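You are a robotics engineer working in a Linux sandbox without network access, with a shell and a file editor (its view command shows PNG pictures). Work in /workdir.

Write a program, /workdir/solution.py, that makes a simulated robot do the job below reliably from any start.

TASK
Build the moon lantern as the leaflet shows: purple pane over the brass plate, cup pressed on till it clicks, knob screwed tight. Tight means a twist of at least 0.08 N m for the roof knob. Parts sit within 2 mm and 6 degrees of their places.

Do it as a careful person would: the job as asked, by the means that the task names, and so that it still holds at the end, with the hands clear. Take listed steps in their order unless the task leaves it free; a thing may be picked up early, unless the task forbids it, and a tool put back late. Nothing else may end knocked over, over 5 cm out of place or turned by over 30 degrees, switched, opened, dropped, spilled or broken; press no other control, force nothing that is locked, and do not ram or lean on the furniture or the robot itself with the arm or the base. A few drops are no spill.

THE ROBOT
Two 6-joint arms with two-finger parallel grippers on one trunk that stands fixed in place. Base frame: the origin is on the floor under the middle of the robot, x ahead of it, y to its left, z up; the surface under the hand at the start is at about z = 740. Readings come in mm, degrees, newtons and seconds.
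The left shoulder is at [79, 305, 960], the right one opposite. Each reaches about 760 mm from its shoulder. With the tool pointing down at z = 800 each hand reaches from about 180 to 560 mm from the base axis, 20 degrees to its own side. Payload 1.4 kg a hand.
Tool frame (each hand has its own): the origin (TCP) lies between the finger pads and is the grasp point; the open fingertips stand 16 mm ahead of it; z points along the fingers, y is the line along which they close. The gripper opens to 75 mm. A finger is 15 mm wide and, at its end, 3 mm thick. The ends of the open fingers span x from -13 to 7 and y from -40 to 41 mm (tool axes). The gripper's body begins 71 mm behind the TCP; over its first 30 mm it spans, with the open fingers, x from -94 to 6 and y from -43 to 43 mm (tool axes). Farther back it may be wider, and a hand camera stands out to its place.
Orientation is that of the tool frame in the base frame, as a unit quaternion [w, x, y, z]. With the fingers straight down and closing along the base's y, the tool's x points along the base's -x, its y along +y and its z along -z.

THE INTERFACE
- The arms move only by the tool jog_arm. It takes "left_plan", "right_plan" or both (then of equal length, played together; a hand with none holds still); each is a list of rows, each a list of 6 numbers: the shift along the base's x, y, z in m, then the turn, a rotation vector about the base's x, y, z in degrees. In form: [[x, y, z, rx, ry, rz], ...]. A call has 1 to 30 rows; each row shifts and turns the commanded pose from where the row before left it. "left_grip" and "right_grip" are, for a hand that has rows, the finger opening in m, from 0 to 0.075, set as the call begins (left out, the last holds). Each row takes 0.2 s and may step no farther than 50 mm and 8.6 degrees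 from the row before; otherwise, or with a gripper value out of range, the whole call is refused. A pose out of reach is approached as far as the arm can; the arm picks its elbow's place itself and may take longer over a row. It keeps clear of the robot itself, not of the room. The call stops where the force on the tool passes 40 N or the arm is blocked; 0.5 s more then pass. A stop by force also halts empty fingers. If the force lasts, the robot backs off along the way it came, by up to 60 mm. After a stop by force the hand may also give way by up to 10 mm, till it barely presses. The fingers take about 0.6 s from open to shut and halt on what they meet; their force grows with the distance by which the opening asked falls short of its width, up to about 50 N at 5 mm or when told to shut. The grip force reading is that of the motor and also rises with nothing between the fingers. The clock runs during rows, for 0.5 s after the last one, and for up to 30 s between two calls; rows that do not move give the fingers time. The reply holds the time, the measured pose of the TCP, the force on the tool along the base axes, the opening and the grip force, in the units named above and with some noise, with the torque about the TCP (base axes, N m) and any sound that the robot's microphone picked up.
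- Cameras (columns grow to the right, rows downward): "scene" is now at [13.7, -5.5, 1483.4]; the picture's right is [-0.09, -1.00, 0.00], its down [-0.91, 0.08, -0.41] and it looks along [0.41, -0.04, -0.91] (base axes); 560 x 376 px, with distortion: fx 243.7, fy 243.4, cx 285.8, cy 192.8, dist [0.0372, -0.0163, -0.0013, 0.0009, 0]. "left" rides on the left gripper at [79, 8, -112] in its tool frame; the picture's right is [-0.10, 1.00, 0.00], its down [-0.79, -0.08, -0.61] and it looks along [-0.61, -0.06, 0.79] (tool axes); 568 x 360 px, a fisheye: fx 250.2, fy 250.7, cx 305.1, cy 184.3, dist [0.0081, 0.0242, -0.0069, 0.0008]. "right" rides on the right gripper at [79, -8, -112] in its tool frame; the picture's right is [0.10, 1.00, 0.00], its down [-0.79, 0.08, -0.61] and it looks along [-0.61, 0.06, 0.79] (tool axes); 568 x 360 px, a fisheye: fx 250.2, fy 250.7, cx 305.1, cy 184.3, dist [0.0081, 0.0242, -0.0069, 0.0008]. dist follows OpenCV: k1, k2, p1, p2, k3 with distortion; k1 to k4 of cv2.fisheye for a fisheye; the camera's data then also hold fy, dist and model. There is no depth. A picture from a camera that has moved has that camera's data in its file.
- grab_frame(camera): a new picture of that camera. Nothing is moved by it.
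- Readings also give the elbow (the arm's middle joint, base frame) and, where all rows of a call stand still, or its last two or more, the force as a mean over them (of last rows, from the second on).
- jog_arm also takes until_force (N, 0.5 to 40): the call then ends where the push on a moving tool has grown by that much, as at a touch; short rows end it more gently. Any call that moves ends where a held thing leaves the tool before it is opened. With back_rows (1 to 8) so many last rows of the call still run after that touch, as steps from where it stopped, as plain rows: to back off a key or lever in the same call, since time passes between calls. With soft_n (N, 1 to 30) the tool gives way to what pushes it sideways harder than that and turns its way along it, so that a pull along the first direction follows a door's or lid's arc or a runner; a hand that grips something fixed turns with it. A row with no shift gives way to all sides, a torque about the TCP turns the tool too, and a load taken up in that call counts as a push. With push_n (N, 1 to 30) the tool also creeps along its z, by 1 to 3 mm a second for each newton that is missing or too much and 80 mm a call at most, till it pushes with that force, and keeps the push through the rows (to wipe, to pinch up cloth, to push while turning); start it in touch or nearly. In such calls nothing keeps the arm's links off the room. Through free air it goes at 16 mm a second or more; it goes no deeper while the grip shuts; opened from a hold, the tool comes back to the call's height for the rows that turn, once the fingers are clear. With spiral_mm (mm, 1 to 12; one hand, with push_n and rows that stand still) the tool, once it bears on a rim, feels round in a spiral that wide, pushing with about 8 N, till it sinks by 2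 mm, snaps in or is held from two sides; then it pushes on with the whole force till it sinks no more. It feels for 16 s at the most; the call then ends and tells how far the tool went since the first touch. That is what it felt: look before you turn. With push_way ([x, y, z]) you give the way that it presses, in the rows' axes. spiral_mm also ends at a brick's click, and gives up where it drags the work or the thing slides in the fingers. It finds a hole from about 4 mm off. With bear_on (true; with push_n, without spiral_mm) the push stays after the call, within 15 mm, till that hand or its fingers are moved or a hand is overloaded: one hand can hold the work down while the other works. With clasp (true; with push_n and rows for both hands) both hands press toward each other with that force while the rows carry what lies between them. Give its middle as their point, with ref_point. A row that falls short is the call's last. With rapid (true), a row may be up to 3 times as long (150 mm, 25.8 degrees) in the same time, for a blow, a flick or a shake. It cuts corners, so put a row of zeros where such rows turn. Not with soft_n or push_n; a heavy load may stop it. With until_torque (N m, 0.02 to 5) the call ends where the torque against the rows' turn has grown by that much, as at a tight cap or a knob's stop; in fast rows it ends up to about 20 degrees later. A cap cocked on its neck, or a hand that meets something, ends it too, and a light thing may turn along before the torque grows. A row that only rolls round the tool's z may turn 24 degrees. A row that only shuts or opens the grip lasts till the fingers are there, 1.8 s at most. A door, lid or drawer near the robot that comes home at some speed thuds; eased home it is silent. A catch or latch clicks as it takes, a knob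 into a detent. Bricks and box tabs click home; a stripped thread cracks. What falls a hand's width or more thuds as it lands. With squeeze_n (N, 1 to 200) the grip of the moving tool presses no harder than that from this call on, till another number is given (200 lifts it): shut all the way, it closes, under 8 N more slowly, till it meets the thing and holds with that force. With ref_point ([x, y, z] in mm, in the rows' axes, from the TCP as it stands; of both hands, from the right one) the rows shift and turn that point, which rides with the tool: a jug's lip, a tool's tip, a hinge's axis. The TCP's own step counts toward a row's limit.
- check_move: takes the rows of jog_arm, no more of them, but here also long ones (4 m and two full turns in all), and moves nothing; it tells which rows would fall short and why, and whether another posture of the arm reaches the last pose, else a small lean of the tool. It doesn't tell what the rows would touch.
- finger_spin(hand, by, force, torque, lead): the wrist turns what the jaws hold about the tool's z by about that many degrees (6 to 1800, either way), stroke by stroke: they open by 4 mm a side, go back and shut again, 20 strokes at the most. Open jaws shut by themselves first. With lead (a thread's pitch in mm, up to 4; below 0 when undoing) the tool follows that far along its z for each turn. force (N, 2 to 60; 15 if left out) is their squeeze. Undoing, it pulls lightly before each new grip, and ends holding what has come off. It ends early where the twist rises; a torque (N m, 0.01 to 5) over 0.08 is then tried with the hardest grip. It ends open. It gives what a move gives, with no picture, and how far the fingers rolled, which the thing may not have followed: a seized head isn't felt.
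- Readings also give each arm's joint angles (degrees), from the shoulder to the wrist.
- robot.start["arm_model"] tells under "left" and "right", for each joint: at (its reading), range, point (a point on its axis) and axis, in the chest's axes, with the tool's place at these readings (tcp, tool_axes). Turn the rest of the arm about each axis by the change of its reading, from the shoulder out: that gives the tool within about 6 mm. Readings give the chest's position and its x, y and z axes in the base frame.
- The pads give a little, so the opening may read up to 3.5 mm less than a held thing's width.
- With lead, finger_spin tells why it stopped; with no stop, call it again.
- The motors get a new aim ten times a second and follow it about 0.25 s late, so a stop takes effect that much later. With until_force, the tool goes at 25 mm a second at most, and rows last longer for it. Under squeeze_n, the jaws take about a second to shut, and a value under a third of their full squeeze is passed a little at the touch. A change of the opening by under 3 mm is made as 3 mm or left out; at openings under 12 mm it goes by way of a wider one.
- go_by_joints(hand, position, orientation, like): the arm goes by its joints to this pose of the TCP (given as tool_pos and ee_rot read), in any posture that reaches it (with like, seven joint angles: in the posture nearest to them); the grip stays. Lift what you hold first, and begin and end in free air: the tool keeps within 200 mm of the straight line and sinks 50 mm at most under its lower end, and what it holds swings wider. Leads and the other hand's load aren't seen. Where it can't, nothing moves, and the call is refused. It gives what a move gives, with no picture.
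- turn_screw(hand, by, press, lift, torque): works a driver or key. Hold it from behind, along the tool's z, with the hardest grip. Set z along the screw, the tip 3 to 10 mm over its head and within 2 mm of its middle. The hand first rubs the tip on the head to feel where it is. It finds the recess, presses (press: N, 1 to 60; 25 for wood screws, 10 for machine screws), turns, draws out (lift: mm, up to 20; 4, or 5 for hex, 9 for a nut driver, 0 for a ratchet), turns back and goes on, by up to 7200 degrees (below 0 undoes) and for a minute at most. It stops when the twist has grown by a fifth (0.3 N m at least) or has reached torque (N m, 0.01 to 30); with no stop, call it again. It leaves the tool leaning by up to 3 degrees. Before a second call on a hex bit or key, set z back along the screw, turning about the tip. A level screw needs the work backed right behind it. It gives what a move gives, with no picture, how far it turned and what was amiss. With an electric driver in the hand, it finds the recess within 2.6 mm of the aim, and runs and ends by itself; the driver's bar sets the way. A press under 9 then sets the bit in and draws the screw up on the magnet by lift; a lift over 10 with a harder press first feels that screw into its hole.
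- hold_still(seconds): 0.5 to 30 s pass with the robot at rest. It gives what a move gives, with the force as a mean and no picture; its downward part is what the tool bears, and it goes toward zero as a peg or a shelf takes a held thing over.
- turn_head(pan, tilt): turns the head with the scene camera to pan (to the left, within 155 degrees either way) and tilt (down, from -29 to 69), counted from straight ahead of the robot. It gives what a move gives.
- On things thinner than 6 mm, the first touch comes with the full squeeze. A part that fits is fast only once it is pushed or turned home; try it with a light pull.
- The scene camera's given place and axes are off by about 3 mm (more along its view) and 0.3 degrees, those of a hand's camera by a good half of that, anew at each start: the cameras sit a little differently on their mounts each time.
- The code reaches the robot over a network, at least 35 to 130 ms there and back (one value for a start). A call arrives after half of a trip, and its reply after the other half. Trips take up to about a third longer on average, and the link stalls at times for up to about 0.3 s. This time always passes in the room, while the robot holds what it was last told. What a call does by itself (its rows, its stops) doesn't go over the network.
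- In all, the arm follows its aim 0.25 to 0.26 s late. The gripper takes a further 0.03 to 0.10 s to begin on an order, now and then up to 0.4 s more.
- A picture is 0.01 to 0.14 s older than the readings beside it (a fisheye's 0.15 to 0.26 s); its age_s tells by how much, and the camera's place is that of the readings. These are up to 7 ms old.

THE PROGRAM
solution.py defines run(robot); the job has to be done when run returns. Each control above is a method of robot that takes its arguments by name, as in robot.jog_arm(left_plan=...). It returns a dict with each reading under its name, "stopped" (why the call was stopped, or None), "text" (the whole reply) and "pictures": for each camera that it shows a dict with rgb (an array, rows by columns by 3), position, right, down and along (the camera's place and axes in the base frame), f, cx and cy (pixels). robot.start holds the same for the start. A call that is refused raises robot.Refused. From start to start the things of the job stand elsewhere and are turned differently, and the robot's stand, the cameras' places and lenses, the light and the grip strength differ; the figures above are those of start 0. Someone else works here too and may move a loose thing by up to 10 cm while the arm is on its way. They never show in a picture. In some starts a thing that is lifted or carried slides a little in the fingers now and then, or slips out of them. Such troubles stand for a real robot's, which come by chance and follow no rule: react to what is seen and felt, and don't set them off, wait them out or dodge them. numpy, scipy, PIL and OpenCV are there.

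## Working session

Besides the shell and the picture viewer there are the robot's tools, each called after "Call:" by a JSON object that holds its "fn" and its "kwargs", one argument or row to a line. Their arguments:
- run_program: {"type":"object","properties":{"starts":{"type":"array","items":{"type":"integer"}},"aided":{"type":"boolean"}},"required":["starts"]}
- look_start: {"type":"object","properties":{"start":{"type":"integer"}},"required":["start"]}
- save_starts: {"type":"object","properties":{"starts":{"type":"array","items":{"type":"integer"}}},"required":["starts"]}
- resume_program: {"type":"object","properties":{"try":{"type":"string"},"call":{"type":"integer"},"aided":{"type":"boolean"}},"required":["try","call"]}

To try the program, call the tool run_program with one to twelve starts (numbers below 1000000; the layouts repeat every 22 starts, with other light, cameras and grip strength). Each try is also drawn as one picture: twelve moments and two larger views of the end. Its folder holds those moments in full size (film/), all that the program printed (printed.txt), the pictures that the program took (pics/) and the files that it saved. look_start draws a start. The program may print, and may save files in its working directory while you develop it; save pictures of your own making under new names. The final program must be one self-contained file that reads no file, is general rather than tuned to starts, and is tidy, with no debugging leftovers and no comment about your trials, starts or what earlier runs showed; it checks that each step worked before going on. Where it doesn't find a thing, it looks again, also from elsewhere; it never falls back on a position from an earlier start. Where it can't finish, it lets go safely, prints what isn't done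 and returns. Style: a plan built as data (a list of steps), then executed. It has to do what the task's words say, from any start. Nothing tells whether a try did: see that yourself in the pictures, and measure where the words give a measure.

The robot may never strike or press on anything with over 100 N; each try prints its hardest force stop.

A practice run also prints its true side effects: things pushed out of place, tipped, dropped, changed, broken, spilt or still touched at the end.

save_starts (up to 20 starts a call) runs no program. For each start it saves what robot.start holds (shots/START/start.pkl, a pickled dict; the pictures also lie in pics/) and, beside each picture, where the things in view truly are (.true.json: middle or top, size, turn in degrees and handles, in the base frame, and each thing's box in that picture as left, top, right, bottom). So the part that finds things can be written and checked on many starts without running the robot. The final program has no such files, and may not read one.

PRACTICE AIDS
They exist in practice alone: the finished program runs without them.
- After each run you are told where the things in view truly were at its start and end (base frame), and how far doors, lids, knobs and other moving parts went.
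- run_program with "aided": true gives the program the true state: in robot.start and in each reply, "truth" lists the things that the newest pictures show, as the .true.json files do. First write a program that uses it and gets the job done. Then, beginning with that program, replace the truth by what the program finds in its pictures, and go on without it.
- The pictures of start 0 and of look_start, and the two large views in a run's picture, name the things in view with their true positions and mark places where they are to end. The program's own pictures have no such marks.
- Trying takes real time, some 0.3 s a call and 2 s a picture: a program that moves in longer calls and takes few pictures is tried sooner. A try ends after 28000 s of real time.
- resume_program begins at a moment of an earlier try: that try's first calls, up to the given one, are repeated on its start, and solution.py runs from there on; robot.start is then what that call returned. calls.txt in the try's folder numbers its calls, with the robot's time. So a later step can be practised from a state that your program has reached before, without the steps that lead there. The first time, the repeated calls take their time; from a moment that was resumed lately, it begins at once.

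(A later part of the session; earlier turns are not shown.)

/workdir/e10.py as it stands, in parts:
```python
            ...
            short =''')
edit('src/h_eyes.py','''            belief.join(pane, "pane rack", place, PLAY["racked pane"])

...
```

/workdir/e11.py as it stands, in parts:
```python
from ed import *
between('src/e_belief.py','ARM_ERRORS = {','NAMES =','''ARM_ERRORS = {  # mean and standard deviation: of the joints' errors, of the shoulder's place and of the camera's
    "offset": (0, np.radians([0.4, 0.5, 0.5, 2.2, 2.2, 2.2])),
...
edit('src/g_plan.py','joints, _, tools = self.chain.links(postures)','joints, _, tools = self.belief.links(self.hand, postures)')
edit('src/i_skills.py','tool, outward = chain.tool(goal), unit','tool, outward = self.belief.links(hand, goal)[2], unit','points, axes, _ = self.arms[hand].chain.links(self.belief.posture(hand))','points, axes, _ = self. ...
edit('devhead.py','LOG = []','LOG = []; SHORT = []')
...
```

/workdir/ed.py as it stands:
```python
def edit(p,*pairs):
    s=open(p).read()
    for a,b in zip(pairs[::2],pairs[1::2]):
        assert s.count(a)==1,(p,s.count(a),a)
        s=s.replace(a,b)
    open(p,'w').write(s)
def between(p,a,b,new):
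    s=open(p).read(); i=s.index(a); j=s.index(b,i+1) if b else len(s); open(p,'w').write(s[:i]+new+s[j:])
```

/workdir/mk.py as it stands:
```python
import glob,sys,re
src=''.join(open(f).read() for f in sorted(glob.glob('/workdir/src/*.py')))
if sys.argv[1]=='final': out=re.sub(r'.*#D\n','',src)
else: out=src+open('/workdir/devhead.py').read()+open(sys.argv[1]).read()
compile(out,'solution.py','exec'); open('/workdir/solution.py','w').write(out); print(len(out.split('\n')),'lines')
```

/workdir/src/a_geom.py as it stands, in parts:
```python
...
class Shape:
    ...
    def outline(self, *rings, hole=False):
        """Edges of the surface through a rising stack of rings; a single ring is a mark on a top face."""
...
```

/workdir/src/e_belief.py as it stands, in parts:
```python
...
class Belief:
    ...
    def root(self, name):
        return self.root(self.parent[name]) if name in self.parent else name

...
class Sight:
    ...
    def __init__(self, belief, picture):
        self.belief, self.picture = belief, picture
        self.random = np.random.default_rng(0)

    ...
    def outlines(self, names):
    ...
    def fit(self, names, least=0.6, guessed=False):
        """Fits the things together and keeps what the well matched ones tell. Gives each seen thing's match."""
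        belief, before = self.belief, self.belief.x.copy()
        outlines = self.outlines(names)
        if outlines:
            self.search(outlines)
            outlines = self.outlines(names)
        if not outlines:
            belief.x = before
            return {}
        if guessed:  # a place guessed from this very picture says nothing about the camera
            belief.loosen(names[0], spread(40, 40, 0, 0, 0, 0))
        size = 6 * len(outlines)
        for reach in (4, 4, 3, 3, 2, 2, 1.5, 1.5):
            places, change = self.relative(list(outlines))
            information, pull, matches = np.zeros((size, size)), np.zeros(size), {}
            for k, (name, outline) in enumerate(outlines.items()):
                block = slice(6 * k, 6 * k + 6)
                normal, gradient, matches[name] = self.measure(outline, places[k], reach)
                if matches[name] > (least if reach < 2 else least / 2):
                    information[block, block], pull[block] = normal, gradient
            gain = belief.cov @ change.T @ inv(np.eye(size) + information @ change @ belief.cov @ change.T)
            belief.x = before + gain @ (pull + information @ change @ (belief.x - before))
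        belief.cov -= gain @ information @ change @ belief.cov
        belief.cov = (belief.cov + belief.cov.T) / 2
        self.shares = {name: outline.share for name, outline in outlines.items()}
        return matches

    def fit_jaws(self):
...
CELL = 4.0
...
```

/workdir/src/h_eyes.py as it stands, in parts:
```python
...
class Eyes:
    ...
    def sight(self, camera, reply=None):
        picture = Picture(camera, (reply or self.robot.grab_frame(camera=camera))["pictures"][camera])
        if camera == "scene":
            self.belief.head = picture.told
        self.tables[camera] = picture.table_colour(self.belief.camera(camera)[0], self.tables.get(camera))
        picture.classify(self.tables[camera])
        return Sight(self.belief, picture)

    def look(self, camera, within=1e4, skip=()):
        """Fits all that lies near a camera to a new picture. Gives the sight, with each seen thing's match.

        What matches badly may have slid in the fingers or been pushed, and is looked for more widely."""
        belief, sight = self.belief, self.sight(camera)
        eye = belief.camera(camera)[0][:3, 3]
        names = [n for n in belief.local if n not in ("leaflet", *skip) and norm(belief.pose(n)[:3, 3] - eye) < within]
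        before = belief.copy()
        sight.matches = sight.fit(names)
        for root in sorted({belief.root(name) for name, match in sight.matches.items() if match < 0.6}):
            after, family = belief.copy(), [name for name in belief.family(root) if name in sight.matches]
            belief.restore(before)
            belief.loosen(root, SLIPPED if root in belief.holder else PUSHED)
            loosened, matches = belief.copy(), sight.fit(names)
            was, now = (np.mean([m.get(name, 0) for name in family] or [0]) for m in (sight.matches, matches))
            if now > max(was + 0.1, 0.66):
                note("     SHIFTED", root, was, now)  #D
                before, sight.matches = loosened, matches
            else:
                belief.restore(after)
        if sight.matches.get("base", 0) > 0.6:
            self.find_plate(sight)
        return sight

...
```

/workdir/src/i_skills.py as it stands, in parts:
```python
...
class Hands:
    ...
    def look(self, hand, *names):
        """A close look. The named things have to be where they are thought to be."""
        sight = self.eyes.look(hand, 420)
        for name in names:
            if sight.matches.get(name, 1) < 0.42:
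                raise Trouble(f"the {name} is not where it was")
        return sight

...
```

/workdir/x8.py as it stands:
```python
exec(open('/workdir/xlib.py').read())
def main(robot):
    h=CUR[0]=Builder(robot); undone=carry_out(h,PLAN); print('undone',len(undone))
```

```bash
cd /workdir && cat src/j_build.py; cat devhead.py xlib.py
```

```text
# ---------------------------------------------------------------- the job

HEAD_VIEWS = ((0, 62), (25, 52), (-25, 52))
FIRST_VIEWS = [(hand, shift(x, side * y, z) @ turn(z=side * yaw) @ turn(y=lean)) for hand, side in zip(HANDS, (1, -1))
               for x, y, z, yaw, lean in ((330, 380, 970, 15, 175), (360, 110, 960, -25, 168))]
SEARCH_POINTS = np.array([[x, y, TABLE + 70] for x in (290, 520) for y in (0, 220, -220, 440, -440)])
ANYWHERE = np.ones(GRID[0].shape, bool)


def around(point, radius):
    return np.hypot(GRID[0] - point[0], GRID[1] - point[1]) < radius


class Builder(Hands):
    """The steps of the job. Each one can be begun again after a trouble."""

    def __init__(self, robot):
        super().__init__(robot)
        self.homes, self.turned = {}, 0.0

    # ---- finding

    def outlooks(self, points):
        """Names one camera after another, each brought to where it has a new view of the table."""
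        for hand in HANDS:
            self.stand_by(hand)
        for pan, tilt in HEAD_VIEWS:
            self.robot.turn_head(pan=pan, tilt=tilt)
            yield "scene"
        for point in points:
            for hand, tool in islice(viewpoints(self.belief, point, self.belief.holder), 1):
                self.travel(hand, tool, want=40)
                yield hand

    def stand_by(self, hand):
        if self.held(hand):
            tool = self.belief.tool(hand)
            self.travel(hand, shift(*([340, 260 * self.arms[hand].chain.side, 950] - tool[:3, 3])) @ tool)
        else:
            self.park(hand)

    def locate(self, name):
        """Finds a thing anew, wherever it is on the table."""
        last = [self.belief.middle(name) + 70 * UP] if name in self.belief.local else []
        for camera in self.outlooks([*last, *SEARCH_POINTS]):
            if self.eyes.discover(self.eyes.look(camera, skip=self.belief.family(name)), name, ANYWHERE):
                note("LOCATED", name, camera, self.belief.middle(name))  #D
                return
        raise Trouble(f"the {name} is nowhere to be seen")

    def inspect(self, name):
        """Finds from close by how a thing lies."""
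        belief = self.belief
        for hand, tool in islice(viewpoints(belief, belief.middle(name), belief.family(name)), 3):
            self.travel(hand, tool)
            if self.eyes.discover(self.eyes.look(hand, 420, belief.family(name)), name, around(belief.middle(name), 60)):
                note("inspected", name, belief.pose(name)[:3, 2], [t for t in truths(self.arms[hand].reply, belief.pose(name), 30).split()])  #D
                return
        raise Trouble(f"the {name} is not where it was")

    def survey(self, _):
        """Finds all things from the head, and then learns the arms' errors from how the hands' cameras see them."""
        belief, eyes = self.belief, self.eyes

        def discover_all(sight):
            for name in RESTS:
                if name not in belief.local:
                    eyes.discover(sight, name, ANYWHERE)

        for camera in self.outlooks([]):
            sight = eyes.look(camera)
            if eyes.table is None:
                eyes.map_table(sight)
            discover_all(sight)
            if all(name in belief.local for name in RESTS):
                break
        for hand, tool in FIRST_VIEWS:
            self.travel(hand, tool, want=40)
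            discover_all(eyes.look(hand))
        for name in RESTS:
            if name not in belief.local and name != "leaflet":
                self.locate(name)

    # ---- making things reachable

    def relay(self, name, site, keep_out, beat=np.inf):
        """Puts a loose part down where it is easier to take to the lantern, unless that costs more than beat."""
        belief = self.belief
        places, crowding = resting_places(belief, name, self.eyes.table, keep_out)
        home = [seat_costs(belief, name, hand, places_of(name, site)).min(0) for hand in HANDS]
        transfer = best_transfer(belief, name, places, onward_costs(belief, name, places, crowding, home))
        note("RELAY", name, transfer.cost, transfer.hand, transfer.hand and places[transfer.goal][:3, 3], "beat", beat)  #D
        if transfer.cost + 1 >= beat:
            return False
        self.pick(name, transfer.hand, transfer.grasp)
        self.put_down(name, places[transfer.goal])
        return True

    def clear(self, name, place, site):
        """Sets aside the loose parts that are in the way of a thing's new place, or of the lantern that will stand there."""
        belief, body = self.belief, (place, LANTERN if name == "base" else shape_of(name))
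        for other in SEATS:
            if other not in belief.parent:
                gap = least_under(distance_map([body]), belief.pose(other)[None], other)[0]
                shut_in = gap < 90 and name == "base" and other != "candle" and min(
                    pick_costs(belief, other, hand, skip=belief.family(name), extra=[body]).min() for hand in HANDS) > LOOSE
                if gap < 15 or shut_in:
                    if other == "knob":
                        self.inspect(other)
                    if not self.relay(other, site, [body, (site, LANTERN)]) and gap < 8:
                        raise Trouble(f"the {other} cannot be set aside")

    def nudge(self, name):
        """Slides a rack a little, if that brings a thing within reach."""
        belief = self.belief
        racks = [belief.parent[name]] if name in belief.parent else [rack for rack in FIXTURES if belief.children(rack)]
        options = [(*best_nudge(belief, name, rack, self.homes.get(rack, belief.pose(rack)), self.eyes.table), rack) for rack in racks]
        for place, gain, rack in sorted(options, key=lambda option: -option[1])[:1]:
            note("NUDGE", rack, gain, untwist(inv(belief.pose(rack)) @ place) * [1, 1, 1, 57, 57, 57])  #D
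            if gain > 1:
                self.clear(rack, place, belief.pose("base"))
                self.homes.setdefault(rack, belief.pose(rack))
                self.slide(rack, place)
                return True
        return False

    def site(self, name):
        """Carries the base, by its cup, to where both arms can work on it."""
        belief = self.belief
        sites, costs = lantern_sites(belief, self.eyes.table, [part for part in SEATS if "base" != belief.root(part)])
        k = costs.argmin()
        note("SITE", costs[0], costs[k], sites[k][:3, 3], yaw_of(sites[k]))  #D
        self.clear(name, sites[k], sites[k])
        if k:
            near = np.flatnonzero((norm(sites[:, :2, 3] - sites[k][:2, 3], axis=1) < 1) & (costs < costs[k] + 1))
            transfer = best_transfer(belief, name, sites[near], costs[near])
            if not transfer.hand:
                raise Trouble("the base cannot be carried")
            self.pick(name, transfer.hand, transfer.grasp)
            self.put_down(name, sites[near[transfer.goal]])

    # ---- building

    def seats_for(self, name):
        """A part's free places. A post is given the socket that leaves good ones for the others."""
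        belief, offsets = self.belief, SEATS[name][1]
        if name not in POSTS or name in belief.holder:
            return offsets[free_seats(belief, name)]
        posts = [name] + [post for post in POSTS if post != name and belief.root(post) != "base"]
        return offsets[linear_sum_assignment(fitting_costs(belief, posts, belief.pose("base")[None])[:, 0])[1][:1]]

    def fetch(self, name):
        """Takes a part up in a grasp that suits one of its places, and gives that place."""
        belief = self.belief
        for _ in range(5):
            if name == "knob":
                self.inspect(name)
            offsets, base = self.seats_for(name), belief.pose("base")
            transfer = best_transfer(belief, name, belief.pose(SEATS[name][0]) @ offsets)
            note("PLAN", name, transfer.cost, transfer.hand, transfer.hand and 180 - tilt_of(transfer.grasp))  #D
            if name in belief.parent:
                mates = belief.children(belief.parent[name])
                dear = transfer.cost > 10 or building_costs(belief, mates, base[None])[0] > 9 + 1.5 * len(mates)
                if dear and self.nudge(name):
                    continue
            elif transfer.cost > LOOSE and (self.relay(name, base, [(base, LANTERN)], transfer.cost)
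                                            or not transfer.hand and self.nudge(name)):
                continue
            if transfer.hand:
                self.pick(name, transfer.hand, transfer.grasp)
                return offsets[transfer.goal]
            break
        raise Trouble(f"the {name} is out of reach")

    def mount(self, name):
        belief, parent = self.belief, SEATS[name][0]
        if belief.parent.get(name) != parent:
            self.insert(name, parent, self.held_seat(name) if name in belief.holder else self.fetch(name))

    def raise_post(self, _):
        """Of the posts that are left, sets the one whose socket the others would hem in most."""
        belief = self.belief
        left, sockets = [post for post in POSTS if belief.root(post) != "base"], places_of(POSTS[0], belief.pose("base"))

        def urgency(post):
            if post in belief.holder:
                return np.inf
            goals = belief.pose("base") @ self.seats_for(post)
            others = [(socket, SHAPES["post"]) for socket in sockets if norm(socket - goals[0]) > 10]
            return min(best_transfer(belief, post, goals, extra=others).cost, 100) - min(best_transfer(belief, post, goals).cost, 50)

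        if left:
            self.mount(max(left, key=urgency))

    def held_seat(self, name):
        belief, hand, offsets = self.belief, self.belief.holder[name], self.seats_for(name)
        tools = belief.pose(SEATS[name][0]) @ offsets @ inv(belief.pose(name)) @ belief.tool(hand)
        return offsets[strain(belief, hand, tools, raised(tools, FITS[kind(name)].entry + 20)).argmin()]

    def tighten(self, name):
        """Turns the knob down in long strokes, then in short ones until it has resisted twice."""
        belief = self.belief
        cost, hand, arc, _ = best_arc(belief, shift(*belief.pose(name)[:3, 3]))
        if not hand:
            raise Trouble("the knob is out of reach")
        note("ARC", cost, hand, len(arc))  #D
        self.reach(name, hand, inv(belief.pose(name)) @ shift(*belief.pose(name)[:3, 3]) @ arc[0])
        at, firm = 0, 0
        while firm < 2:
            left = 360 * THREAD / PITCH - self.turned
            if left < -720:
                raise Trouble("the knob does not get tight")
            count = int(np.clip(left / 10 - 3, 3, len(arc) - 1))
            first = min(at, len(arc) - 1 - count)
            tools = shift(*belief.pose(name)[:3, 3]) @ arc
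            if first < at:
                self.arms[hand].follow(belief.solve(hand, tools[first:at][::-1])[0], pace=0.9)
            if norm((belief.tool(hand) - tools[first])[:3, 3]) > 3.5:
                self.come_in(hand, self.posture(hand, tools[first]), tools[first][:3, 3], -UP, 10)
            resisted = self.stroke(name, hand, tools[first:first + count + 1])
            at = int(norm((tools - belief.tool(hand))[:, :3, :3], axis=(1, 2)).argmin())
            self.turned += 10 * (at - first)
            firm += resisted and left < 360
            belief.join(name, "roof", shift(z=CHIMNEY + max(THREAD - PITCH * self.turned / 360, 0)), PLAY[name])
        self.draw_back(name, hand)

    def finish(self, _):
        for hand in HANDS:
            self.park(hand)

    # ---- after a trouble

    def recover(self):
        """Gets the hands clear, and finds again whatever is not seen where it was."""
        belief = self.belief
        for hand, arm in self.arms.items():
            name, tool = self.held(hand), belief.tool(hand)
            if name and not self.holds(name, hand):
                belief.forget(name)
            if self.held(hand):
                self.glide(hand, shift(z=25) @ tool, free=False)
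            elif norm(tool[:3, 3] - PARKED[hand][:3, 3]) > 60:
                arm.grip(min(arm.width + 16, 75) if arm.reply[hand + "_gripper_force"] > 3 else arm.width)
                self.glide(hand, tool @ shift(z=-45), free=False)
        camera = next(self.outlooks([]))
        roots = [name for name in RESTS if name != "leaflet" and name not in belief.parent and name not in belief.holder]
        for name in roots:
            if name in belief.local:
                belief.loosen(name, spread(2, 2, 0, 0, 0, 1))
        matches = self.eyes.look(camera).matches
        note("RECOVER", {n: round(matches.get(n, -1), 2) for n in roots})  #D
        for name in roots:
            if name not in belief.local or matches.get(name, 1) < 0.6:
                self.locate(name)


PLAN = [
    (Builder.survey, "parts"),
    (Builder.mount, "cup"),
    (Builder.site, "base"),
    (Builder.mount, "candle"),
    *[(Builder.raise_post, "post")] * 4,
    *[(Builder.mount, pane) for pane in ("purple", "orange", "yellow", "teal")],
    (Builder.mount, "crown"),
    (Builder.mount, "roof"),
    (Builder.mount, "knob"),
    (Builder.tighten, "knob"),
    (Builder.finish, "lantern"),
]
ATTEMPTS = 4


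def carry_out(builder, plan):
    """Works through the plan. Gives the steps that are left undone."""
    for index, (step, name) in enumerate(plan):
        for attempt in range(ATTEMPTS):
            try:
                if attempt:
                    builder.recover()
                step(builder, name)
                mark(f"{step.__name__} {name}")  #D
                break
            except (Trouble, builder.robot.Refused) as trouble:
                note("TROUBLE", trouble, truths(builder.arms["left"].reply, np.eye(4), 0))  #D
                print(f"{step.__name__} {name}: {trouble}")
        else:
            return plan[index:]
    return []


def run(robot):
    builder = Builder(robot)
    undone = carry_out(builder, PLAN)
    print("Not done: " + ", ".join(f"{step.__name__} {name}" for step, name in undone) if undone else "The lantern is built.")


# ---- dev
import pickle, time
LOG = []; SHORT = []
def note(*a):
    with open("notes.txt", "a") as f: print("[%d]" % CALLS[0], *[str(np.round(x, 1).tolist()).replace(" ", "") if isinstance(x, np.ndarray) else round(x, 2) if isinstance(x, float) else x for x in a], file=f)
CALLS = [0]
class Rec:
    def __init__(s, r): s.r = r; s.start = r.start; s.Refused = r.Refused
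    def __getattr__(s, n):
        def call(**kw):
            r = getattr(s.r, n)(**kw); CALLS[0] += 1
            LOG.append((CALLS[0], n, kw, {k: v for k, v in r.items() if k != "pictures"}))
            odd = [l for l in r["text"].split("\n") if not l.startswith(("left_", "right_", "chest", "head pan", "time_s", "left joints", "right joints", "stops so far"))]
            if odd and n != "grab_frame": note("   >>", n, odd)
            return r
        return call
def state(h):
    b = h.belief
    return dict(b={k: v for k, v in b.__dict__.items() if k != "arms"}, e={k: v for k, v in h.eyes.__dict__.items() if k not in ("robot", "belief")},
                a={n: {k: (v.__dict__ if k == "chain" else v) for k, v in a.__dict__.items() if k not in ("robot", "belief", "reply")} for n, a in h.arms.items()},
                h={k: v for k, v in h.__dict__.items() if k not in ("robot", "arms", "belief", "eyes")}, calls=CALLS[0])
def revive(cls, robot, st):
    h = cls.__new__(cls); h.robot = robot; h.arms = {}; h.__dict__.update(st["h"])
    h.belief = Belief.__new__(Belief); h.belief.__dict__.update(st["b"], arms=h.arms)
    h.eyes = Eyes.__new__(Eyes); h.eyes.__dict__.update(st["e"], robot=robot, belief=h.belief)
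    for n, d in st["a"].items():
        a = h.arms[n] = Arm.__new__(Arm); a.__dict__.update(d, robot=robot, belief=h.belief); a.chain = Chain.__new__(Chain); a.chain.__dict__.update(d["chain"])
    CALLS[0] = st["calls"]
    return h
CUR = [None]
def mark(tag):
    os.makedirs("st", exist_ok=True); pickle.dump(state(CUR[0]), open("st/m%03d.pkl" % CALLS[0], "wb")); note("==== MARK", tag, "cpu %d" % time.process_time())
_sight = Eyes.sight
def _s(self, camera, reply=None):
    if reply: return _sight(self, camera, reply)
    st = pickle.dumps(state(CUR[0])) if CUR[0] else None
    s = _sight(self, camera); p = s.picture
    if st:
        os.makedirs("st", exist_ok=True)
        pickle.dump((st, camera, dict(rgb=p.rgb, f=p.focal[0], fy=p.focal[1], cx=p.centre[0], cy=p.centre[1], dist=p.lens, model="fisheye" if p.fisheye else "", right=p.told[:3, 0], down=p.told[:3, 1], along=p.told[:3, 2], position=p.told[:3, 3])), open("st/p%03d.pkl" % CALLS[0], "wb"))
    return s
Eyes.sight = _s
_look = Eyes.look
def _l(self, *a, **k):
    s = _look(self, *a, **k); low = " ".join("%s %.2f" % (n, v) for n, v in s.matches.items() if v < 0.62)
    if low: note("     low:", low)
    return s
Eyes.look = _l
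def truths(reply,place,r=75):
    return ' '.join('%s(%s/%d/%d)'%(t['name'].split()[-1][:4],','.join('%d'%v for v in t['centre']),t['yaw'],t['tilt']) for t in reply.get('truth',[]) if norm(np.array(t['centre'][:2])-place[:2,3])<r and t['name'] not in('battery candle','candle cup') and (t['tilt'] or t['name']!='grooved post'))
import traceback
def run(robot):
    try: main(Rec(robot))
    except Exception: note(traceback.format_exc()); print(traceback.format_exc()[-600:])
    finally: pickle.dump(LOG,open('log.pkl','wb')); pickle.dump(SHORT,open('short.pkl','wb'))
def survey(h):
    for hand in HANDS: h.park(hand)
    h.robot.turn_head(pan=0,tilt=62); s=h.eyes.sight('scene'); h.eyes.map_table(s)
    for n in RESTS: h.eyes.discover(s,n)
    for hand,side in zip(HANDS,(1,-1)):
        for tool in (shift(330,side*380,970)@turn(z=side*15)@turn(y=175),shift(360,side*110,960)@turn(z=-side*25)@turn(y=168)):
            h.travel(hand,tool,want=40); h.eyes.look(hand)
    mark('survey')
def fetch(h,name,parent,offsets,hands=HANDS):
    b=h.belief; g=GRIPS[kind(name)]; offsets=np.array(offsets)
    cost,hand,grasp,k=best_transfer(b,name,b.pose(parent)@offsets,g.entry,hands=hands); note('plan',name,cost,hand,k,'lean',180-tilt_of(grasp),grasp[:3,3])
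    h.pick(name,hand,grasp); h.lift(name,g.lift); off=offsets[k]
    h.travel(hand,h.tool_for(name,shift(z=g.entry+22)@b.pose(parent)@off)); h.look(hand); note('  hover',h.miss(name,b.pose(parent)@off))
    return hand,off
def down(h,name,parent,off,heights,**kw):
    b=h.belief; hand=b.holder[name]; a=h.arms[hand]
    for z in heights:
        h.glide(hand,h.tool_for(name,shift(z=z)@b.pose(parent)@off),free=False,**kw); pre=h.miss(name,b.pose(parent)@off)
        b.loosen(name,spread(.5,0,.5,.3,.7,.3)); b.loosen(b.root(parent),spread(1,1,0,0,0,.5)); h.look(hand)
        note('  down',z,pre,h.miss(name,b.pose(parent)@off),'lag',np.degrees(a.aim-a.q),'F',np.array(a.reply[hand+'_contact_force']))
SPIN=[turn(z=a) for a in ROUND]
def stat(h,name,P,tag):
    b=h.belief; hand=b.holder[name]; a=h.arms[hand]; note('  '+tag,h.miss(name,P),'lag',np.degrees(a.aim-a.q),'F',np.array(a.reply[hand+'_contact_force']))
def relook(h,name,parent):
    b=h.belief; b.arm_touched(b.holder[name]); b.loosen(name,spread(.3,0,.3,.3,.5,.3)); b.loosen(b.root(parent),spread(1,1,0,0,0,.5)); h.look(b.holder[name])
def put_in(h,name,parent,off,within,forces,tries=4,bias=np.eye(4)):
    b=h.belief; hand=b.holder[name]; a=h.arms[hand]; g=GRIPS[kind(name)]; P=lambda:b.pose(parent)@off; M=lambda:shift(z=g.entry)@P()
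    for t in range(tries):
        h.line_up(name,lambda:M()@bias,within); c=h.crossing(name,M())[0]; d=h.dip(name,M(),6); stat(h,name,M(),'DIP %s -> %.1f'%(c.round(1).tolist(),d))
        if d>3: break
        relook(h,name,parent); stat(h,name,M(),'seen')
    else: raise Trouble('no entry')
    z=g.entry-6
    while z>4:
        z=max(z-25,0); h.glide(hand,h.tool_for(name,shift(z=z)@P()),free=False,pace=.12); stat(h,name,P(),'down %d'%z)
    for f in forces:
        r=a.press(f,P()[:3,3]); stat(h,name,P(),'press %d'%f)
        if 'snap' in r['text']: break
    relook(h,name,parent); stat(h,name,P(),'seen')
    h.let_go(name,parent,off); note('  after',untwist(inv(P())@b.pose(name))*[1,1,1,57,57,57]); mark(name+' done')
def truth(h,*words):
    t=h.robot.grab_frame(camera='scene').get('truth',[]); note('TRUTH',[(x['name'],x['centre'],x['yaw'],x['tilt']) for x in t if any(w in x['name'] for w in words)])

def resume(robot,run,call):
    import glob
    d=glob.glob(f'/workdir/runs/{run}*')[0]; f=d+'/st/m%03d.pkl'%call
    st=pickle.load(open(f,'rb')) if os.path.exists(f) else pickle.loads(pickle.load(open(d+'/st/p%03d.pkl'%(call+1),'rb'))[0])
    h=CUR[0]=revive(globals().get('Builder',Hands),robot,st); CALLS[0]=call
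    for a in h.arms.values(): a.reply=robot.start; a.__dict__.pop('lag',0); a.__dict__.setdefault('friction',np.ones(6))
    b=h.belief
    if 'seat' not in b.__dict__: b.seat={n:(inv(b.pose(p))@b.pose(n),PLAY[kind(n)]) for n,p in b.parent.items()}
    return h,h.belief
def tr(reply,*names):
    return ' '.join('%s/%d/%d'%(','.join('%d'%v for v in t['centre']),t['yaw'],t['tilt']) for t in reply.get('truth',[]) if any(n in t['name'] for n in names) and t['centre'][1]>-200)
def do(h,name,parent,offsets,hands=HANDS):
    b=h.belief; g=GRIPS[kind(name)]; offsets=np.array(offsets)
    cost,hand,grasp,k=best_transfer(b,name,b.pose(parent)@offsets); note('PLAN',name,cost,hand,k)
    note('lean',180-tilt_of(grasp),grasp[:3,3])
    h.pick(name,hand,grasp); h.lift(name,g.lift); mark('lifted'); h.insert(name,parent,offsets[k]); mark(name+' done'); return k
```

```bash
cd /workdir && grep -h "MARK" runs/030_start1/notes.txt runs/030_start4/notes.txt; for d in runs/030_start[14]; do tail -1 $d/calls.txt | cut -c1-200; grep -c grab_frame $d/calls.txt; ls -l --time-style=full-iso $d/st/m* | awk '{print $7,$9}'; done; cat rs.sh; cat t18.py | head -60; df -h /workdir | tail -1; du -sh runs
```

```text
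[13] ==== MARK survey parts cpu 8
[38] ==== MARK mount cup cpu 10
[56] ==== MARK site base cpu 16
[88] ==== MARK mount candle cpu 18
[13] ==== MARK survey parts cpu 8
[43] ==== MARK mount cup cpu 11
[62] ==== MARK site base cpu 17
[90] ==== MARK mount candle cpu 20
555 1162.8 s jog_arm
116
12:41:05.287417184 runs/030_start1/st/m013.pkl
12:42:08.845992789 runs/030_start1/st/m038.pkl
12:42:54.613566825 runs/030_start1/st/m056.pkl
12:44:10.860324148 runs/030_start1/st/m088.pkl
94 193.5 s jog_arm
30
12:40:37.980952197 runs/030_start4/st/m013.pkl
12:42:10.951558620 runs/030_start4/st/m043.pkl
12:43:05.837125225 runs/030_start4/st/m062.pkl
12:44:16.981287231 runs/030_start4/st/m090.pkl
#!/bin/bash
# rs.sh run : short report
for d in runs/$1*; do echo "== $d"; grep -v "    line\|     dip" $d/notes.txt | grep "TROUBLE\|SITE\|NUDGE\|RELAY\|LOCATED\|SHIFTED\|BLOCKED\|>>\|Error\|slid\|Traceback" | sed -e 's/np.float64//g' | cut -c1-${2:-130} | head -${3:-14}; grep MARK $d/notes.txt | tail -1; done
# offline dry run of the planning side: skills are replaced by belief updates
from lay import *
import dev
class Dry(Builder):
    def pick(s,name,hand,grasp): s.belief.parent.pop(name,None); s.last=(hand,grasp)
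    def put_down(s,name,place): s.belief.put(name,place,spread(1,1,0,0,0,1))
    def insert(s,name,parent,off): s.belief.join(name,parent,off,PLAY[kind(name)])
    def slide(s,rack,place):
        r=best_handle(s.belief,rack,place); dev.note('slide',r.cost,r.hand,r.goal); s.belief.put(rack,place,spread(1,1,0,0,0,1))
    def inspect(s,name): pass
    def recover(s): raise SystemExit
dev.mark=lambda t:0
dev.truths=lambda *a:''
for k in map(int,sys.argv[1:]) if sys.argv[1:] else range(22):
    h,b=layout(k,Dry); h.robot.Refused=Trouble; out=[]; t=time.time()
    def note(*a):
        a=[np.round(x).astype(int).tolist() if isinstance(x,np.ndarray) else round(float(x),1) if isinstance(x,float) else x for x in a]
        out.append('%s:%s%s'%(a[1][:2],a[2],(a[3] or '-')[0]) if a[0]=='PLAN' else '<'+' '.join(map(str,a)).replace(', ',',')+'>')
    dev.note=note
    try: carry_out(h,PLAN[1:-2])
    except SystemExit: out.append('FAILED')
    print(k,'%.0fs'%(time.time()-t),' '.join(out),flush=True)
/dev/vda        252G  4.1G   78G   6% /
2.6G	runs
```

```bash
cd /workdir && python - <<'E'
from ed import *
edit('src/e_belief.py','''        self.belief, self.picture = belief, picture
        self.random''','''        self.belief, self.picture, self.shares = belief, picture, {}
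        self.random''',
'''        self.shares = {name: outline.share for name, outline in outlines.items()}
        return matches
''','''        self.shares.update({name: outline.share for name, outline in outlines.items()})
        return matches

    def doubts(self, below):
        """The things that should be well in view and yet match worse than this."""
        return [name for name, match in self.matches.items() if match < below and self.shares[name] > 0.25]
''')
edit('src/h_eyes.py','''{belief.root(name) for name, match in sight.matches.items() if match < 0.6}''','''{belief.root(name) for name in sight.doubts(0.6)}''')
edit('src/i_skills.py','''        for name in names:
            if sight.matches.get(name, 1) < 0.42:
                raise''','''        for name in sight.doubts(0.42):
            if name in names:
                raise''')
edit('devhead.py','''"%s %.2f" % (n, v) for n, v in s.matches.items() if v < 0.62''','''"%s %.2f(%.1f)" % (n, v, s.shares[n]) for n, v in s.matches.items() if v < 0.62 and s.shares[n] > .15''')
E
python mk.py x8.py; (python t18.py 0 1 2 3 4 5 6 7 8 9 10 > /tmp/a.txt 2>&1 &  python t18.py 11 12 13 14 15 16 17 18 19 20 21 > /tmp/b.txt 2>&1; wait); cat /tmp/a.txt /tmp/b.txt | sed -e 's/ beat [0-9.inf]*//g' | cut -c1-330
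```

```text
2310 lines
0 12s cu:2.0r <SITE 25.7 21.5 [300,-50,740] 95.0> ca:1.1l po:1.7l po:1.3l po:1.3l po:1.5l pu:1.6r or:1.9r ye:1.8r te:1.4r cr:2.3l ro:2.0r kn:3.2l
1 9s cu:2.0r <SITE 34.9 22.7 [345,-10,740] -173.0> ca:1.1l po:1.4l po:1.3l po:1.5l po:1.8l pu:1.8r or:1.5r ye:2.1r te:1.5r cr:2.2l ro:2.1r kn:3.2l
2 15s cu:1.8r <SITE 19.5 19.5 [347,-39,740] 171.0> ca:1.2l po:1.4l po:1.8l po:1.3l po:1.4l pu:1.8r or:1.4r ye:1.8r te:1.5r cr:2.3l ro:inf- <RELAY roof 4.7 right [492,-220,740]> ro:2.1r kn:3.0l
3 14s cu:2.2l <SITE 140.0 21.5 [315,-70,740] 179.0> ca:1.5l po:1.4l po:1.3l po:1.9l po:1.6l pu:1.5r or:1.4r ye:1.7r te:1.4r cr:2.3l ro:2.2r kn:3.1l
4 12s cu:2.3r <SITE 26.7 24.3 [360,-10,740] -174.0> ca:1.1l po:2.9l po:2.7l po:1.8l po:2.2l pu:1.6r or:1.6r ye:2.8r te:1.6r cr:2.3l ro:2.1r kn:2.9l
5 23s cu:2.1l <SITE 347.9 49.5 [390,-10,740] -178.0> <RELAY roof 3.4 right [376,-492,740]> ca:1.1l po:inf- <NUDGE post rack 6.6 [1,-38,0,0,0,-12]> <slide 2.4 left post 3> po:2.6l po:1.9l po:2.4l po:1.6l pu:2.0r <NUDGE pane rack 7.2 [0,0,0,0,0,-23]> <slide 1.6 right orange> pu:1.9r or:1.7r ye:3.3r te:1.7r cr:2.3l ro:2.1r kn:inf- 
6 12s cu:1.9l <SITE 41.2 23.6 [345,-30,740] 16.0> ca:1.1l po:1.8l po:1.5l po:2.6l po:2.1l pu:1.4r or:2.2r ye:2.0r te:1.7r cr:2.2l ro:2.2l kn:3.3l
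7 20s cu:3.6r <SITE 249.1 50.2 [420,30,740] 93.0> ca:1.7l po:1.5l po:1.4l po:2.0l po:1.4l pu:4.5r <NUDGE pane rack 12.6 [5,-38,0,0,0,-23]> <RELAY roof 3.8 right [424,-540,740]> <slide 1.9 right orange> pu:4.2r or:3.0r ye:4.3r te:2.1r cr:2.6l ro:2.5r kn:inf- <RELAY knob 5.0 left [367,-181,754]> kn:2.9r
8 13s cu:3.6r <SITE 242.9 28.5 [375,-10,740] 85.0> <RELAY roof 5.1 left [468,636,740]> ca:1.1l po:2.0l po:1.7l po:2.4l po:1.8l pu:1.9r or:2.1r ye:2.0r te:1.7r cr:2.3l ro:2.4l kn:inf- <RELAY knob 5.9 left [303,-205,754]> kn:3.0r
9 13s cu:2.2r <SITE 45.5 26.9 [375,-10,740] -93.0> ca:1.1l po:1.6l po:1.6l po:1.5l po:2.1l pu:1.6r or:1.6r ye:2.5r te:2.1r cr:2.3l ro:2.2r kn:inf- <RELAY knob 12.0 left [324,-206,754]> kn:4.4r
10 14s cu:1.8r <SITE 20.4 20.4 [349,-140,740] -164.0> ca:1.4l po:1.6l po:1.5l po:3.4l po:2.6l pu:1.4r or:1.6r ye:2.7r te:1.5r cr:2.2r ro:2.3r kn:2.8l
11 10s cu:2.4l <SITE 246.7 26.7 [375,-30,740] 82.0> ca:1.1l po:2.0l po:2.3l po:1.9l po:2.3l pu:1.8r or:1.9r ye:1.8r te:1.6r cr:2.3l ro:2.5r kn:4.3l
12 23s cu:3.2r <SITE 337.7 46.4 [420,-30,740] 92.0> <RELAY crown 4.0 left [428,528,740]> ca:inf- <RELAY candle inf None None> <NUDGE post rack 32.3 [-38,0,0,0,0,-12]> <slide 2.2 left post 2> ca:3.9l po:1.9l po:1.6l po:4.7l po:1.7l pu:2.9r <NUDGE pane rack 8.4 [14,-15,0,0,0,23]> <slide 1.5 right orange> pu:2.7r or:1.9r ye:1.9r te
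13 22s cu:2.6l <SITE 46.8 34.4 [330,-10,740] -107.0> <RELAY crown 4.1 left [480,572,740]> ca:1.1l po:1.6l po:1.3l po:1.4l po:1.4l pu:1.5r or:1.6r <NUDGE pane rack 7.4 [14,-35,0,0,0,0]> <slide 1.5 right orange> or:1.6r ye:2.7r te:1.7r cr:2.4l ro:2.1r kn:3.1l
14 15s cu:2.0l <SITE 122.3 26.6 [315,-70,740] 91.0> ca:3.1l po:1.4l po:1.3l po:1.9l po:1.6l pu:1.6r or:1.6r ye:2.8r te:1.6r cr:2.3l ro:2.1r kn:3.0l
15 16s cu:2.1r <SITE 36.3 22.5 [315,-130,740] -6.0> ca:1.4l po:1.6l po:1.8l po:1.5l po:3.5r pu:1.3r or:1.5r ye:1.6r te:1.5r cr:2.6l ro:2.1r kn:3.0l
16 12s cu:2.3r <SITE 337.8 30.0 [390,-30,740] -101.0> ca:1.2l po:2.3l po:3.1l po:2.7l po:3.9l pu:1.6r or:1.7r ye:2.6r te:1.9r cr:2.4l ro:2.2r kn:4.7l
17 15s cu:2.2l <SITE 62.2 29.7 [375,-10,740] -90.0> ca:1.2l po:1.5l po:1.6l po:1.6l po:2.1l pu:1.7r or:1.7r ye:4.7r te:2.3r cr:2.3l ro:2.2r kn:inf- <RELAY knob 4.6 left [307,-177,754]> kn:3.0r
18 17s cu:3.3r <SITE inf 26.8 [375,-10,740] 5.0> ca:1.1l po:1.9l po:1.3l po:1.4l po:1.4l pu:1.5r or:2.4r ye:1.9r te:1.8r cr:2.6l ro:2.2r kn:4.9l
/workdir/src/g_plan.py:255: RuntimeWarning: overflow encountered in multiply
  return CELL * cv2.distanceTransform(free, cv2.DIST_L2, 5)
19 14s cu:2.2l <SITE 35.0 21.6 [315,-70,740] -90.0> ca:1.2l po:2.0l po:1.3l po:1.4l po:1.6l pu:1.4r or:1.4r ye:1.7r te:1.7r cr:2.3l ro:2.4r kn:2.9l
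20 17s cu:2.1r <SITE 21.3 21.3 [363,-17,740] -79.0> ca:1.1l po:1.3l po:1.9l po:1.3l po:1.4l pu:1.6r or:1.5r ye:1.8r te:2.5r cr:2.3l ro:2.1r kn:inf- <RELAY knob 4.3 left [276,202,754]> kn:2.9l
21 15s cu:2.2r <SITE 139.6 23.4 [330,-10,740] 6.0> <RELAY crown 3.7 left [384,560,740]> ca:1.1l po:1.8l po:1.4l po:1.4l po:1.5l pu:1.4r or:1.8r ye:1.6r te:1.7r cr:2.2l ro:2.1r kn:3.0l
```

```bash
cd /workdir && python - <<'E'
from ed import *
edit('src/g_plan.py','return CELL * cv2.distanceTransform(free, cv2.DIST_L2, 5)','return CELL * cv2.distanceTransform(free, cv2.DIST_L2, 5).clip(0, 1000)')
E
python mk.py x8.py
```

```text
2310 lines
```

Call:
{"fn": "run_program", "kwargs": {
  "starts": [33,36,37,38,41,42],
  "aided": true
}}

```text
start 33: the program ran to its end; ended at 225 s after 99 calls; force stops 0; side effects: none; picture: runs/031_start33/film.png
truly, at the start (base frame, mm): lantern base middle [527.0, 26.0, 754.0], turned 82.0 degrees; battery candle middle [336.0, 395.0, 771.0], turned 88.0 degrees; grooved post middle [545.0, 380.0, 809.0], turned -73.0 degrees; grooved post middle [562.0, 322.0, 809.0], turned 17.0 degrees; grooved post middle [580.0, 265.0, 809.0], turned -73.0 degrees; grooved post middle [597.0, 207.0, 809.0], turned 17.0 degrees; lantern pane middle [464.0, -358.0, 797.0], turned -108.0 degrees; lantern pane middle [358.0, -323.0, 797.0], turned -108.0 degrees; lantern pane middle [518.0, -376.0, 797.0], turned -108.0 degrees; lantern pane middle [411.0, -341.0, 797.0], turned -108.0 degrees; lantern crown middle [403.0, 268.0, 746.0], turned -30.0 degrees; lantern roof middle [549.0, -140.0, 773.0], turned 69.0 degrees; candle cup middle [342.0, -69.0, 750.0], turned -17.0 degrees; roof knob middle [466.0, 441.0,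 754.0], turned -14.0 degrees; pane holder middle [440.0, -350.0, 752.0], turned -108.0 degrees; post holder middle [571.0, 293.0, 750.0], turned -73.0 degrees
truly, at the end (base frame, mm): lantern base middle [372.0, 12.0, 754.0], turned 96.0 degrees; battery candle middle [372.0, 12.0, 802.0], turned 35.0 degrees; grooved post middle [545.0, 380.0, 809.0], turned -73.0 degrees; grooved post middle [562.0, 322.0, 809.0], turned 17.0 degrees; grooved post middle [580.0, 265.0, 809.0], turned -73.0 degrees; grooved post middle [597.0, 207.0, 809.0], turned 17.0 degrees; lantern pane middle [464.0, -358.0, 797.0], turned -108.0 degrees; lantern pane middle [358.0, -323.0, 797.0], turned -108.0 degrees; lantern pane middle [518.0, -376.0, 797.0], turned -108.0 degrees; lantern pane middle [411.0, -341.0, 797.0], turned -108.0 degrees; lantern crown middle [403.0, 268.0, 746.0], turned -30.0 degrees; lantern roof middle [549.0, -140.0, 773.0], turned 69.0 degrees; candle cup middle [372.0, 12.0, 772.0], turned 18.0 degrees; roof knob middle [466.0, 441.0, 754.0], turned -14.0 degrees; pane holder middle [440.0, -350.0, 752.0], turned -108.0 degrees
raise_post post: the left hand cannot reach [542. 394. 902.]
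raise_post post: the left hand cannot reach [542. 394. 902.]
raise_post post: the left hand cannot reach [541. 394. 902.]
raise_post post: the left hand cannot reach [542. 394. 902.]
undone 13

start 36: the program ran to its end; ended at 856 s after 370 calls; force stops 0; side effects: none; picture: runs/031_start36/film.png
truly, at the start (base frame, mm): lantern base middle [356.0, 50.0, 754.0], turned 91.0 degrees; battery candle middle [654.0, 278.0, 771.0], turned 174.0 degrees; grooved post middle [479.0, 351.0, 809.0], turned -97.0 degrees; grooved post middle [471.0, 291.0, 809.0], turned -7.0 degrees; grooved post middle [463.0, 232.0, 809.0], turned -97.0 degrees; grooved post middle [456.0, 172.0, 809.0], turned -7.0 degrees; lantern pane middle [499.0, -276.0, 797.0], turned -92.0 degrees; lantern pane middle [387.0, -273.0, 797.0], turned -92.0 degrees; lantern pane middle [555.0, -278.0, 797.0], turned -92.0 degrees; lantern pane middle [443.0, -275.0, 797.0], turned -92.0 degrees; lantern crown middle [341.0, 288.0, 746.0], turned -86.0 degrees; lantern roof middle [472.0, -127.0, 773.0], turned -94.0 degrees; candle cup middle [490.0, 72.0, 750.0], turned -111.0 degrees; roof knob middle [474.0, 513.0, 754.0], turned 123.0 degrees; post holder middle [467.0, 262.0, 750.0], turned -97.0 degrees; pane holder middle [473.0, -275.0, 752.0], turned -92.0 degrees
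truly, at the end (base frame, mm): lantern base middle [321.0, -44.0, 754.0], turned 91.0 degrees; battery candle middle [321.0, -44.0, 802.0], turned 159.0 degrees; grooved post middle [367.0, -88.0, 811.0], turned 91.0 degrees; grooved post middle [275.0, 0.0, 811.0], turned -89.0 degrees; grooved post middle [365.0, 2.0, 811.0], turned -179.0 degrees; grooved post middle [277.0, -90.0, 811.0], turned 1.0 degrees; lantern pane middle [366.0, -43.0, 811.0], turned -89.0 degrees; lantern pane middle [320.0, 1.0, 811.0], turned -179.0 degrees; lantern pane middle [555.0, -278.0, 797.0], turned -92.0 degrees; lantern pane middle [443.0, -275.0, 797.0], turned -92.0 degrees; lantern crown middle [341.0, 288.0, 746.0], turned -86.0 degrees; lantern roof middle [472.0, -127.0, 773.0], turned -94.0 degrees; candle cup middle [321.0, -44.0, 772.0], turned -122.0 degrees; roof knob middle [474.0, 513.0, 754.0], turned 123.0 degrees; pane holder middle [473.0, -275.0, 752.0], turned -92.0 degrees; leaflet middle [707.0, 14.0, 873.0], turned -86.0 degrees
mount yellow: the yellow is not where it was
mount yellow: the yellow is not where it was
mount yellow: the yellow is not where it was
mount yellow: the yellow is not where it was
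undone 7

start 37: the program ran to its end; ended at 1249 s after 514 calls; force stops 0; side effects: none; picture: runs/031_start37/film.png
truly, at the start (base frame, mm): lantern base middle [480.0, -35.0, 754.0], turned -21.0 degrees; battery candle middle [307.0, 335.0, 771.0], turned 60.0 degrees; grooved post middle [464.0, 281.0, 809.0], turned -92.0 degrees; grooved post middle [462.0, 221.0, 809.0], turned -2.0 degrees; grooved post middle [459.0, 161.0, 809.0], turned -92.0 degrees; grooved post middle [457.0, 101.0, 809.0], turned -2.0 degrees; lantern pane middle [468.0, -399.0, 797.0], turned -80.0 degrees; lantern pane middle [357.0, -419.0, 797.0], turned -80.0 degrees; lantern pane middle [523.0, -389.0, 797.0], turned -80.0 degrees; lantern pane middle [412.0, -409.0, 797.0], turned -80.0 degrees; lantern crown middle [342.0, 181.0, 746.0], turned 93.0 degrees; lantern roof middle [522.0, -223.0, 773.0], turned -139.0 degrees; candle cup middle [336.0, -196.0, 750.0], turned 99.0 degrees; roof knob middle [325.0, 13.0, 754.0], turned 19.0 degrees; pane holder middle [442.0, -404.0, 752.0], turned -80.0 degrees; post holder middle [461.0, 191.0, 750.0], turned -92.0 degrees
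truly, at the end (base frame, mm): lantern base middle [325.0, -133.0, 754.0], turned -6.0 degrees; grooved post middle [375.0, -94.0, 811.0], turned 173.0 degrees; grooved post middle [275.0, -173.0, 811.0], turned -6.0 degrees; grooved post middle [285.0, -84.0, 811.0], turned -96.0 degrees; lantern pane middle [330.0, -89.0, 811.0], turned -7.0 degrees; lantern pane middle [281.0, -128.0, 811.0], turned 84.0 degrees; lantern crown middle [325.0, -134.0, 868.0], turned -6.0 degrees; lantern roof middle [325.0, -134.0, 899.0], turned 173.0 degrees; roof knob middle [325.0, -134.0, 940.0], turned 177.0 degrees; pane holder middle [442.0, -404.0, 752.0], turned -80.0 degrees
undone 0

start 38: the program ran to its end; ended at 615 s after 283 calls; force stops 0; side effects: none; picture: runs/031_start38/film.png
truly, at the start (base frame, mm): lantern base middle [551.0, -71.0, 754.0], turned -56.0 degrees; battery candle middle [322.0, 241.0, 771.0], turned -77.0 degrees; grooved post middle [571.0, 254.0, 809.0], turned -78.0 degrees; grooved post middle [583.0, 195.0, 809.0], turned 12.0 degrees; grooved post middle [596.0, 136.0, 809.0], turned -78.0 degrees; grooved post middle [608.0, 77.0, 809.0], turned 12.0 degrees; lantern pane middle [477.0, -412.0, 797.0], turned -115.0 degrees; lantern pane middle [376.0, -364.0, 797.0], turned -115.0 degrees; lantern pane middle [528.0, -436.0, 797.0], turned -115.0 degrees; lantern pane middle [427.0, -388.0, 797.0], turned -115.0 degrees; lantern crown middle [447.0, 163.0, 746.0], turned -94.0 degrees; lantern roof middle [494.0, -234.0, 773.0], turned -2.0 degrees; candle cup middle [388.0, -145.0, 750.0], turned -40.0 degrees; roof knob middle [538.0, 349.0, 754.0], turned -33.0 degrees; pane holder middle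 [454.0, -401.0, 752.0], turned -115.0 degrees; post holder middle [590.0, 165.0, 750.0], turned -78.0 degrees
truly, at the end (base frame, mm): lantern base middle [402.0, -50.0, 754.0], turned -86.0 degrees; battery candle middle [402.0, -50.0, 802.0], turned -85.0 degrees; grooved post middle [354.0, -8.0, 811.0], turned -86.0 degrees; grooved post middle [573.0, 175.0, 809.0], turned 6.0 degrees; grooved post middle [584.0, 116.0, 809.0], turned -80.0 degrees; grooved post middle [364.0, -101.0, 812.0], turned 4.0 degrees; lantern pane middle [477.0, -412.0, 797.0], turned -115.0 degrees; lantern pane middle [376.0, -364.0, 797.0], turned -115.0 degrees; lantern pane middle [528.0, -436.0, 797.0], turned -115.0 degrees; lantern pane middle [427.0, -388.0, 797.0], turned -115.0 degrees; lantern crown middle [447.0, 163.0, 746.0], turned -94.0 degrees; lantern roof middle [494.0, -234.0, 773.0], turned -2.0 degrees; candle cup middle [402.0, -50.0, 772.0], turned -82.0 degrees; roof knob middle [538.0, 349.0, 754.0], turned -33.0 degrees; pane holder middle [454.0, -401.0, 752.0], turned -115.0 degrees
raise_post post: the post 4 does not go in
raise_post post: the post 2 is out of reach
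raise_post post: the post 2 is out of reach
raise_post post: the post 2 is out of reach
raise_post post: the post 2 is out of reach
undone 11

start 41: the program ran to its end; ended at 1563 s after 595 calls; force stops 0; side effects: none; picture: runs/031_start41/film.png
truly, at the start (base frame, mm): lantern base middle [440.0, 50.0, 754.0], turned -90.0 degrees; battery candle middle [315.0, 355.0, 771.0], turned 112.0 degrees; grooved post middle [454.0, 380.0, 809.0], turned -88.0 degrees; grooved post middle [456.0, 320.0, 809.0], turned 2.0 degrees; grooved post middle [458.0, 260.0, 809.0], turned -88.0 degrees; grooved post middle [459.0, 200.0, 809.0], turned 2.0 degrees; lantern pane middle [447.0, -284.0, 797.0], turned -86.0 degrees; lantern pane middle [335.0, -292.0, 797.0], turned -86.0 degrees; lantern pane middle [503.0, -280.0, 797.0], turned -86.0 degrees; lantern pane middle [391.0, -288.0, 797.0], turned -86.0 degrees; lantern crown middle [346.0, 217.0, 746.0], turned 86.0 degrees; lantern roof middle [552.0, -102.0, 773.0], turned -180.0 degrees; candle cup middle [558.0, 329.0, 750.0], turned 8.0 degrees; roof knob middle [422.0, 484.0, 754.0], turned -58.0 degrees; post holder middle [457.0, 290.0, 750.0], turned -88.0 degrees; pane holder middle [421.0, -286.0, 752.0], turned -86.0 degrees
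truly, at the end (base frame, mm): lantern base middle [330.0, -69.0, 754.0], turned -90.0 degrees; grooved post middle [285.0, -23.0, 811.0], turned -90.0 degrees; grooved post middle [375.0, -24.0, 811.0], turned 180.0 degrees; grooved post middle [285.0, -114.0, 811.0], turned 0.0 degrees; lantern pane middle [285.0, -68.0, 811.0], turned 90.0 degrees; lantern pane middle [330.0, -24.0, 811.0], turned 0.0 degrees; lantern crown middle [330.0, -69.0, 868.0], turned -1.0 degrees; lantern roof middle [330.0, -69.0, 899.0], turned 179.0 degrees; roof knob middle [330.0, -69.0, 940.0], turned 121.0 degrees
undone 0

start 42: the program ran to its end; ended at 1416 s after 570 calls; force stops 0; side effects: none; picture: runs/031_start42/film.png
truly, at the start (base frame, mm): lantern base middle [363.0, -17.0, 754.0], turned -79.0 degrees; battery candle middle [414.0, 400.0, 771.0], turned -57.0 degrees; grooved post middle [392.0, 311.0, 809.0], turned -92.0 degrees; grooved post middle [390.0, 251.0, 809.0], turned -2.0 degrees; grooved post middle [388.0, 191.0, 809.0], turned -92.0 degrees; grooved post middle [386.0, 131.0, 809.0], turned -2.0 degrees; lantern pane middle [447.0, -378.0, 797.0], turned -92.0 degrees; lantern pane middle [335.0, -373.0, 797.0], turned -92.0 degrees; lantern pane middle [503.0, -380.0, 797.0], turned -92.0 degrees; lantern pane middle [391.0, -376.0, 797.0], turned -92.0 degrees; lantern crown middle [268.0, 357.0, 746.0], turned 175.0 degrees; lantern roof middle [425.0, -204.0, 773.0], turned 137.0 degrees; candle cup middle [534.0, -72.0, 750.0], turned -100.0 degrees; roof knob middle [500.0, 11.0, 754.0], turned -64.0 degrees; pane holder middle [421.0, -377.0, 752.0], turned -92.0 degrees; post holder middle [389.0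, 221.0, 750.0], turned -92.0 degrees
truly, at the end (base frame, mm): lantern base middle [300.0, -55.0, 754.0], turned -125.0 degrees; grooved post middle [289.0, 8.0, 811.0], turned -125.0 degrees; grooved post middle [363.0, -43.0, 811.0], turned 145.0 degrees; grooved post middle [237.0, -66.0, 811.0], turned -35.0 degrees; lantern pane middle [263.0, -29.0, 811.0], turned 55.0 degrees; lantern pane middle [325.0, -18.0, 811.0], turned -35.0 degrees; lantern crown middle [300.0, -55.0, 868.0], turned -35.0 degrees; lantern roof middle [300.0, -55.0, 899.0], turned 144.0 degrees; roof knob middle [300.0, -55.0, 940.0], turned 109.0 degrees; pane holder middle [421.0, -377.0, 752.0], turned -92.0 degrees
undone 0
```

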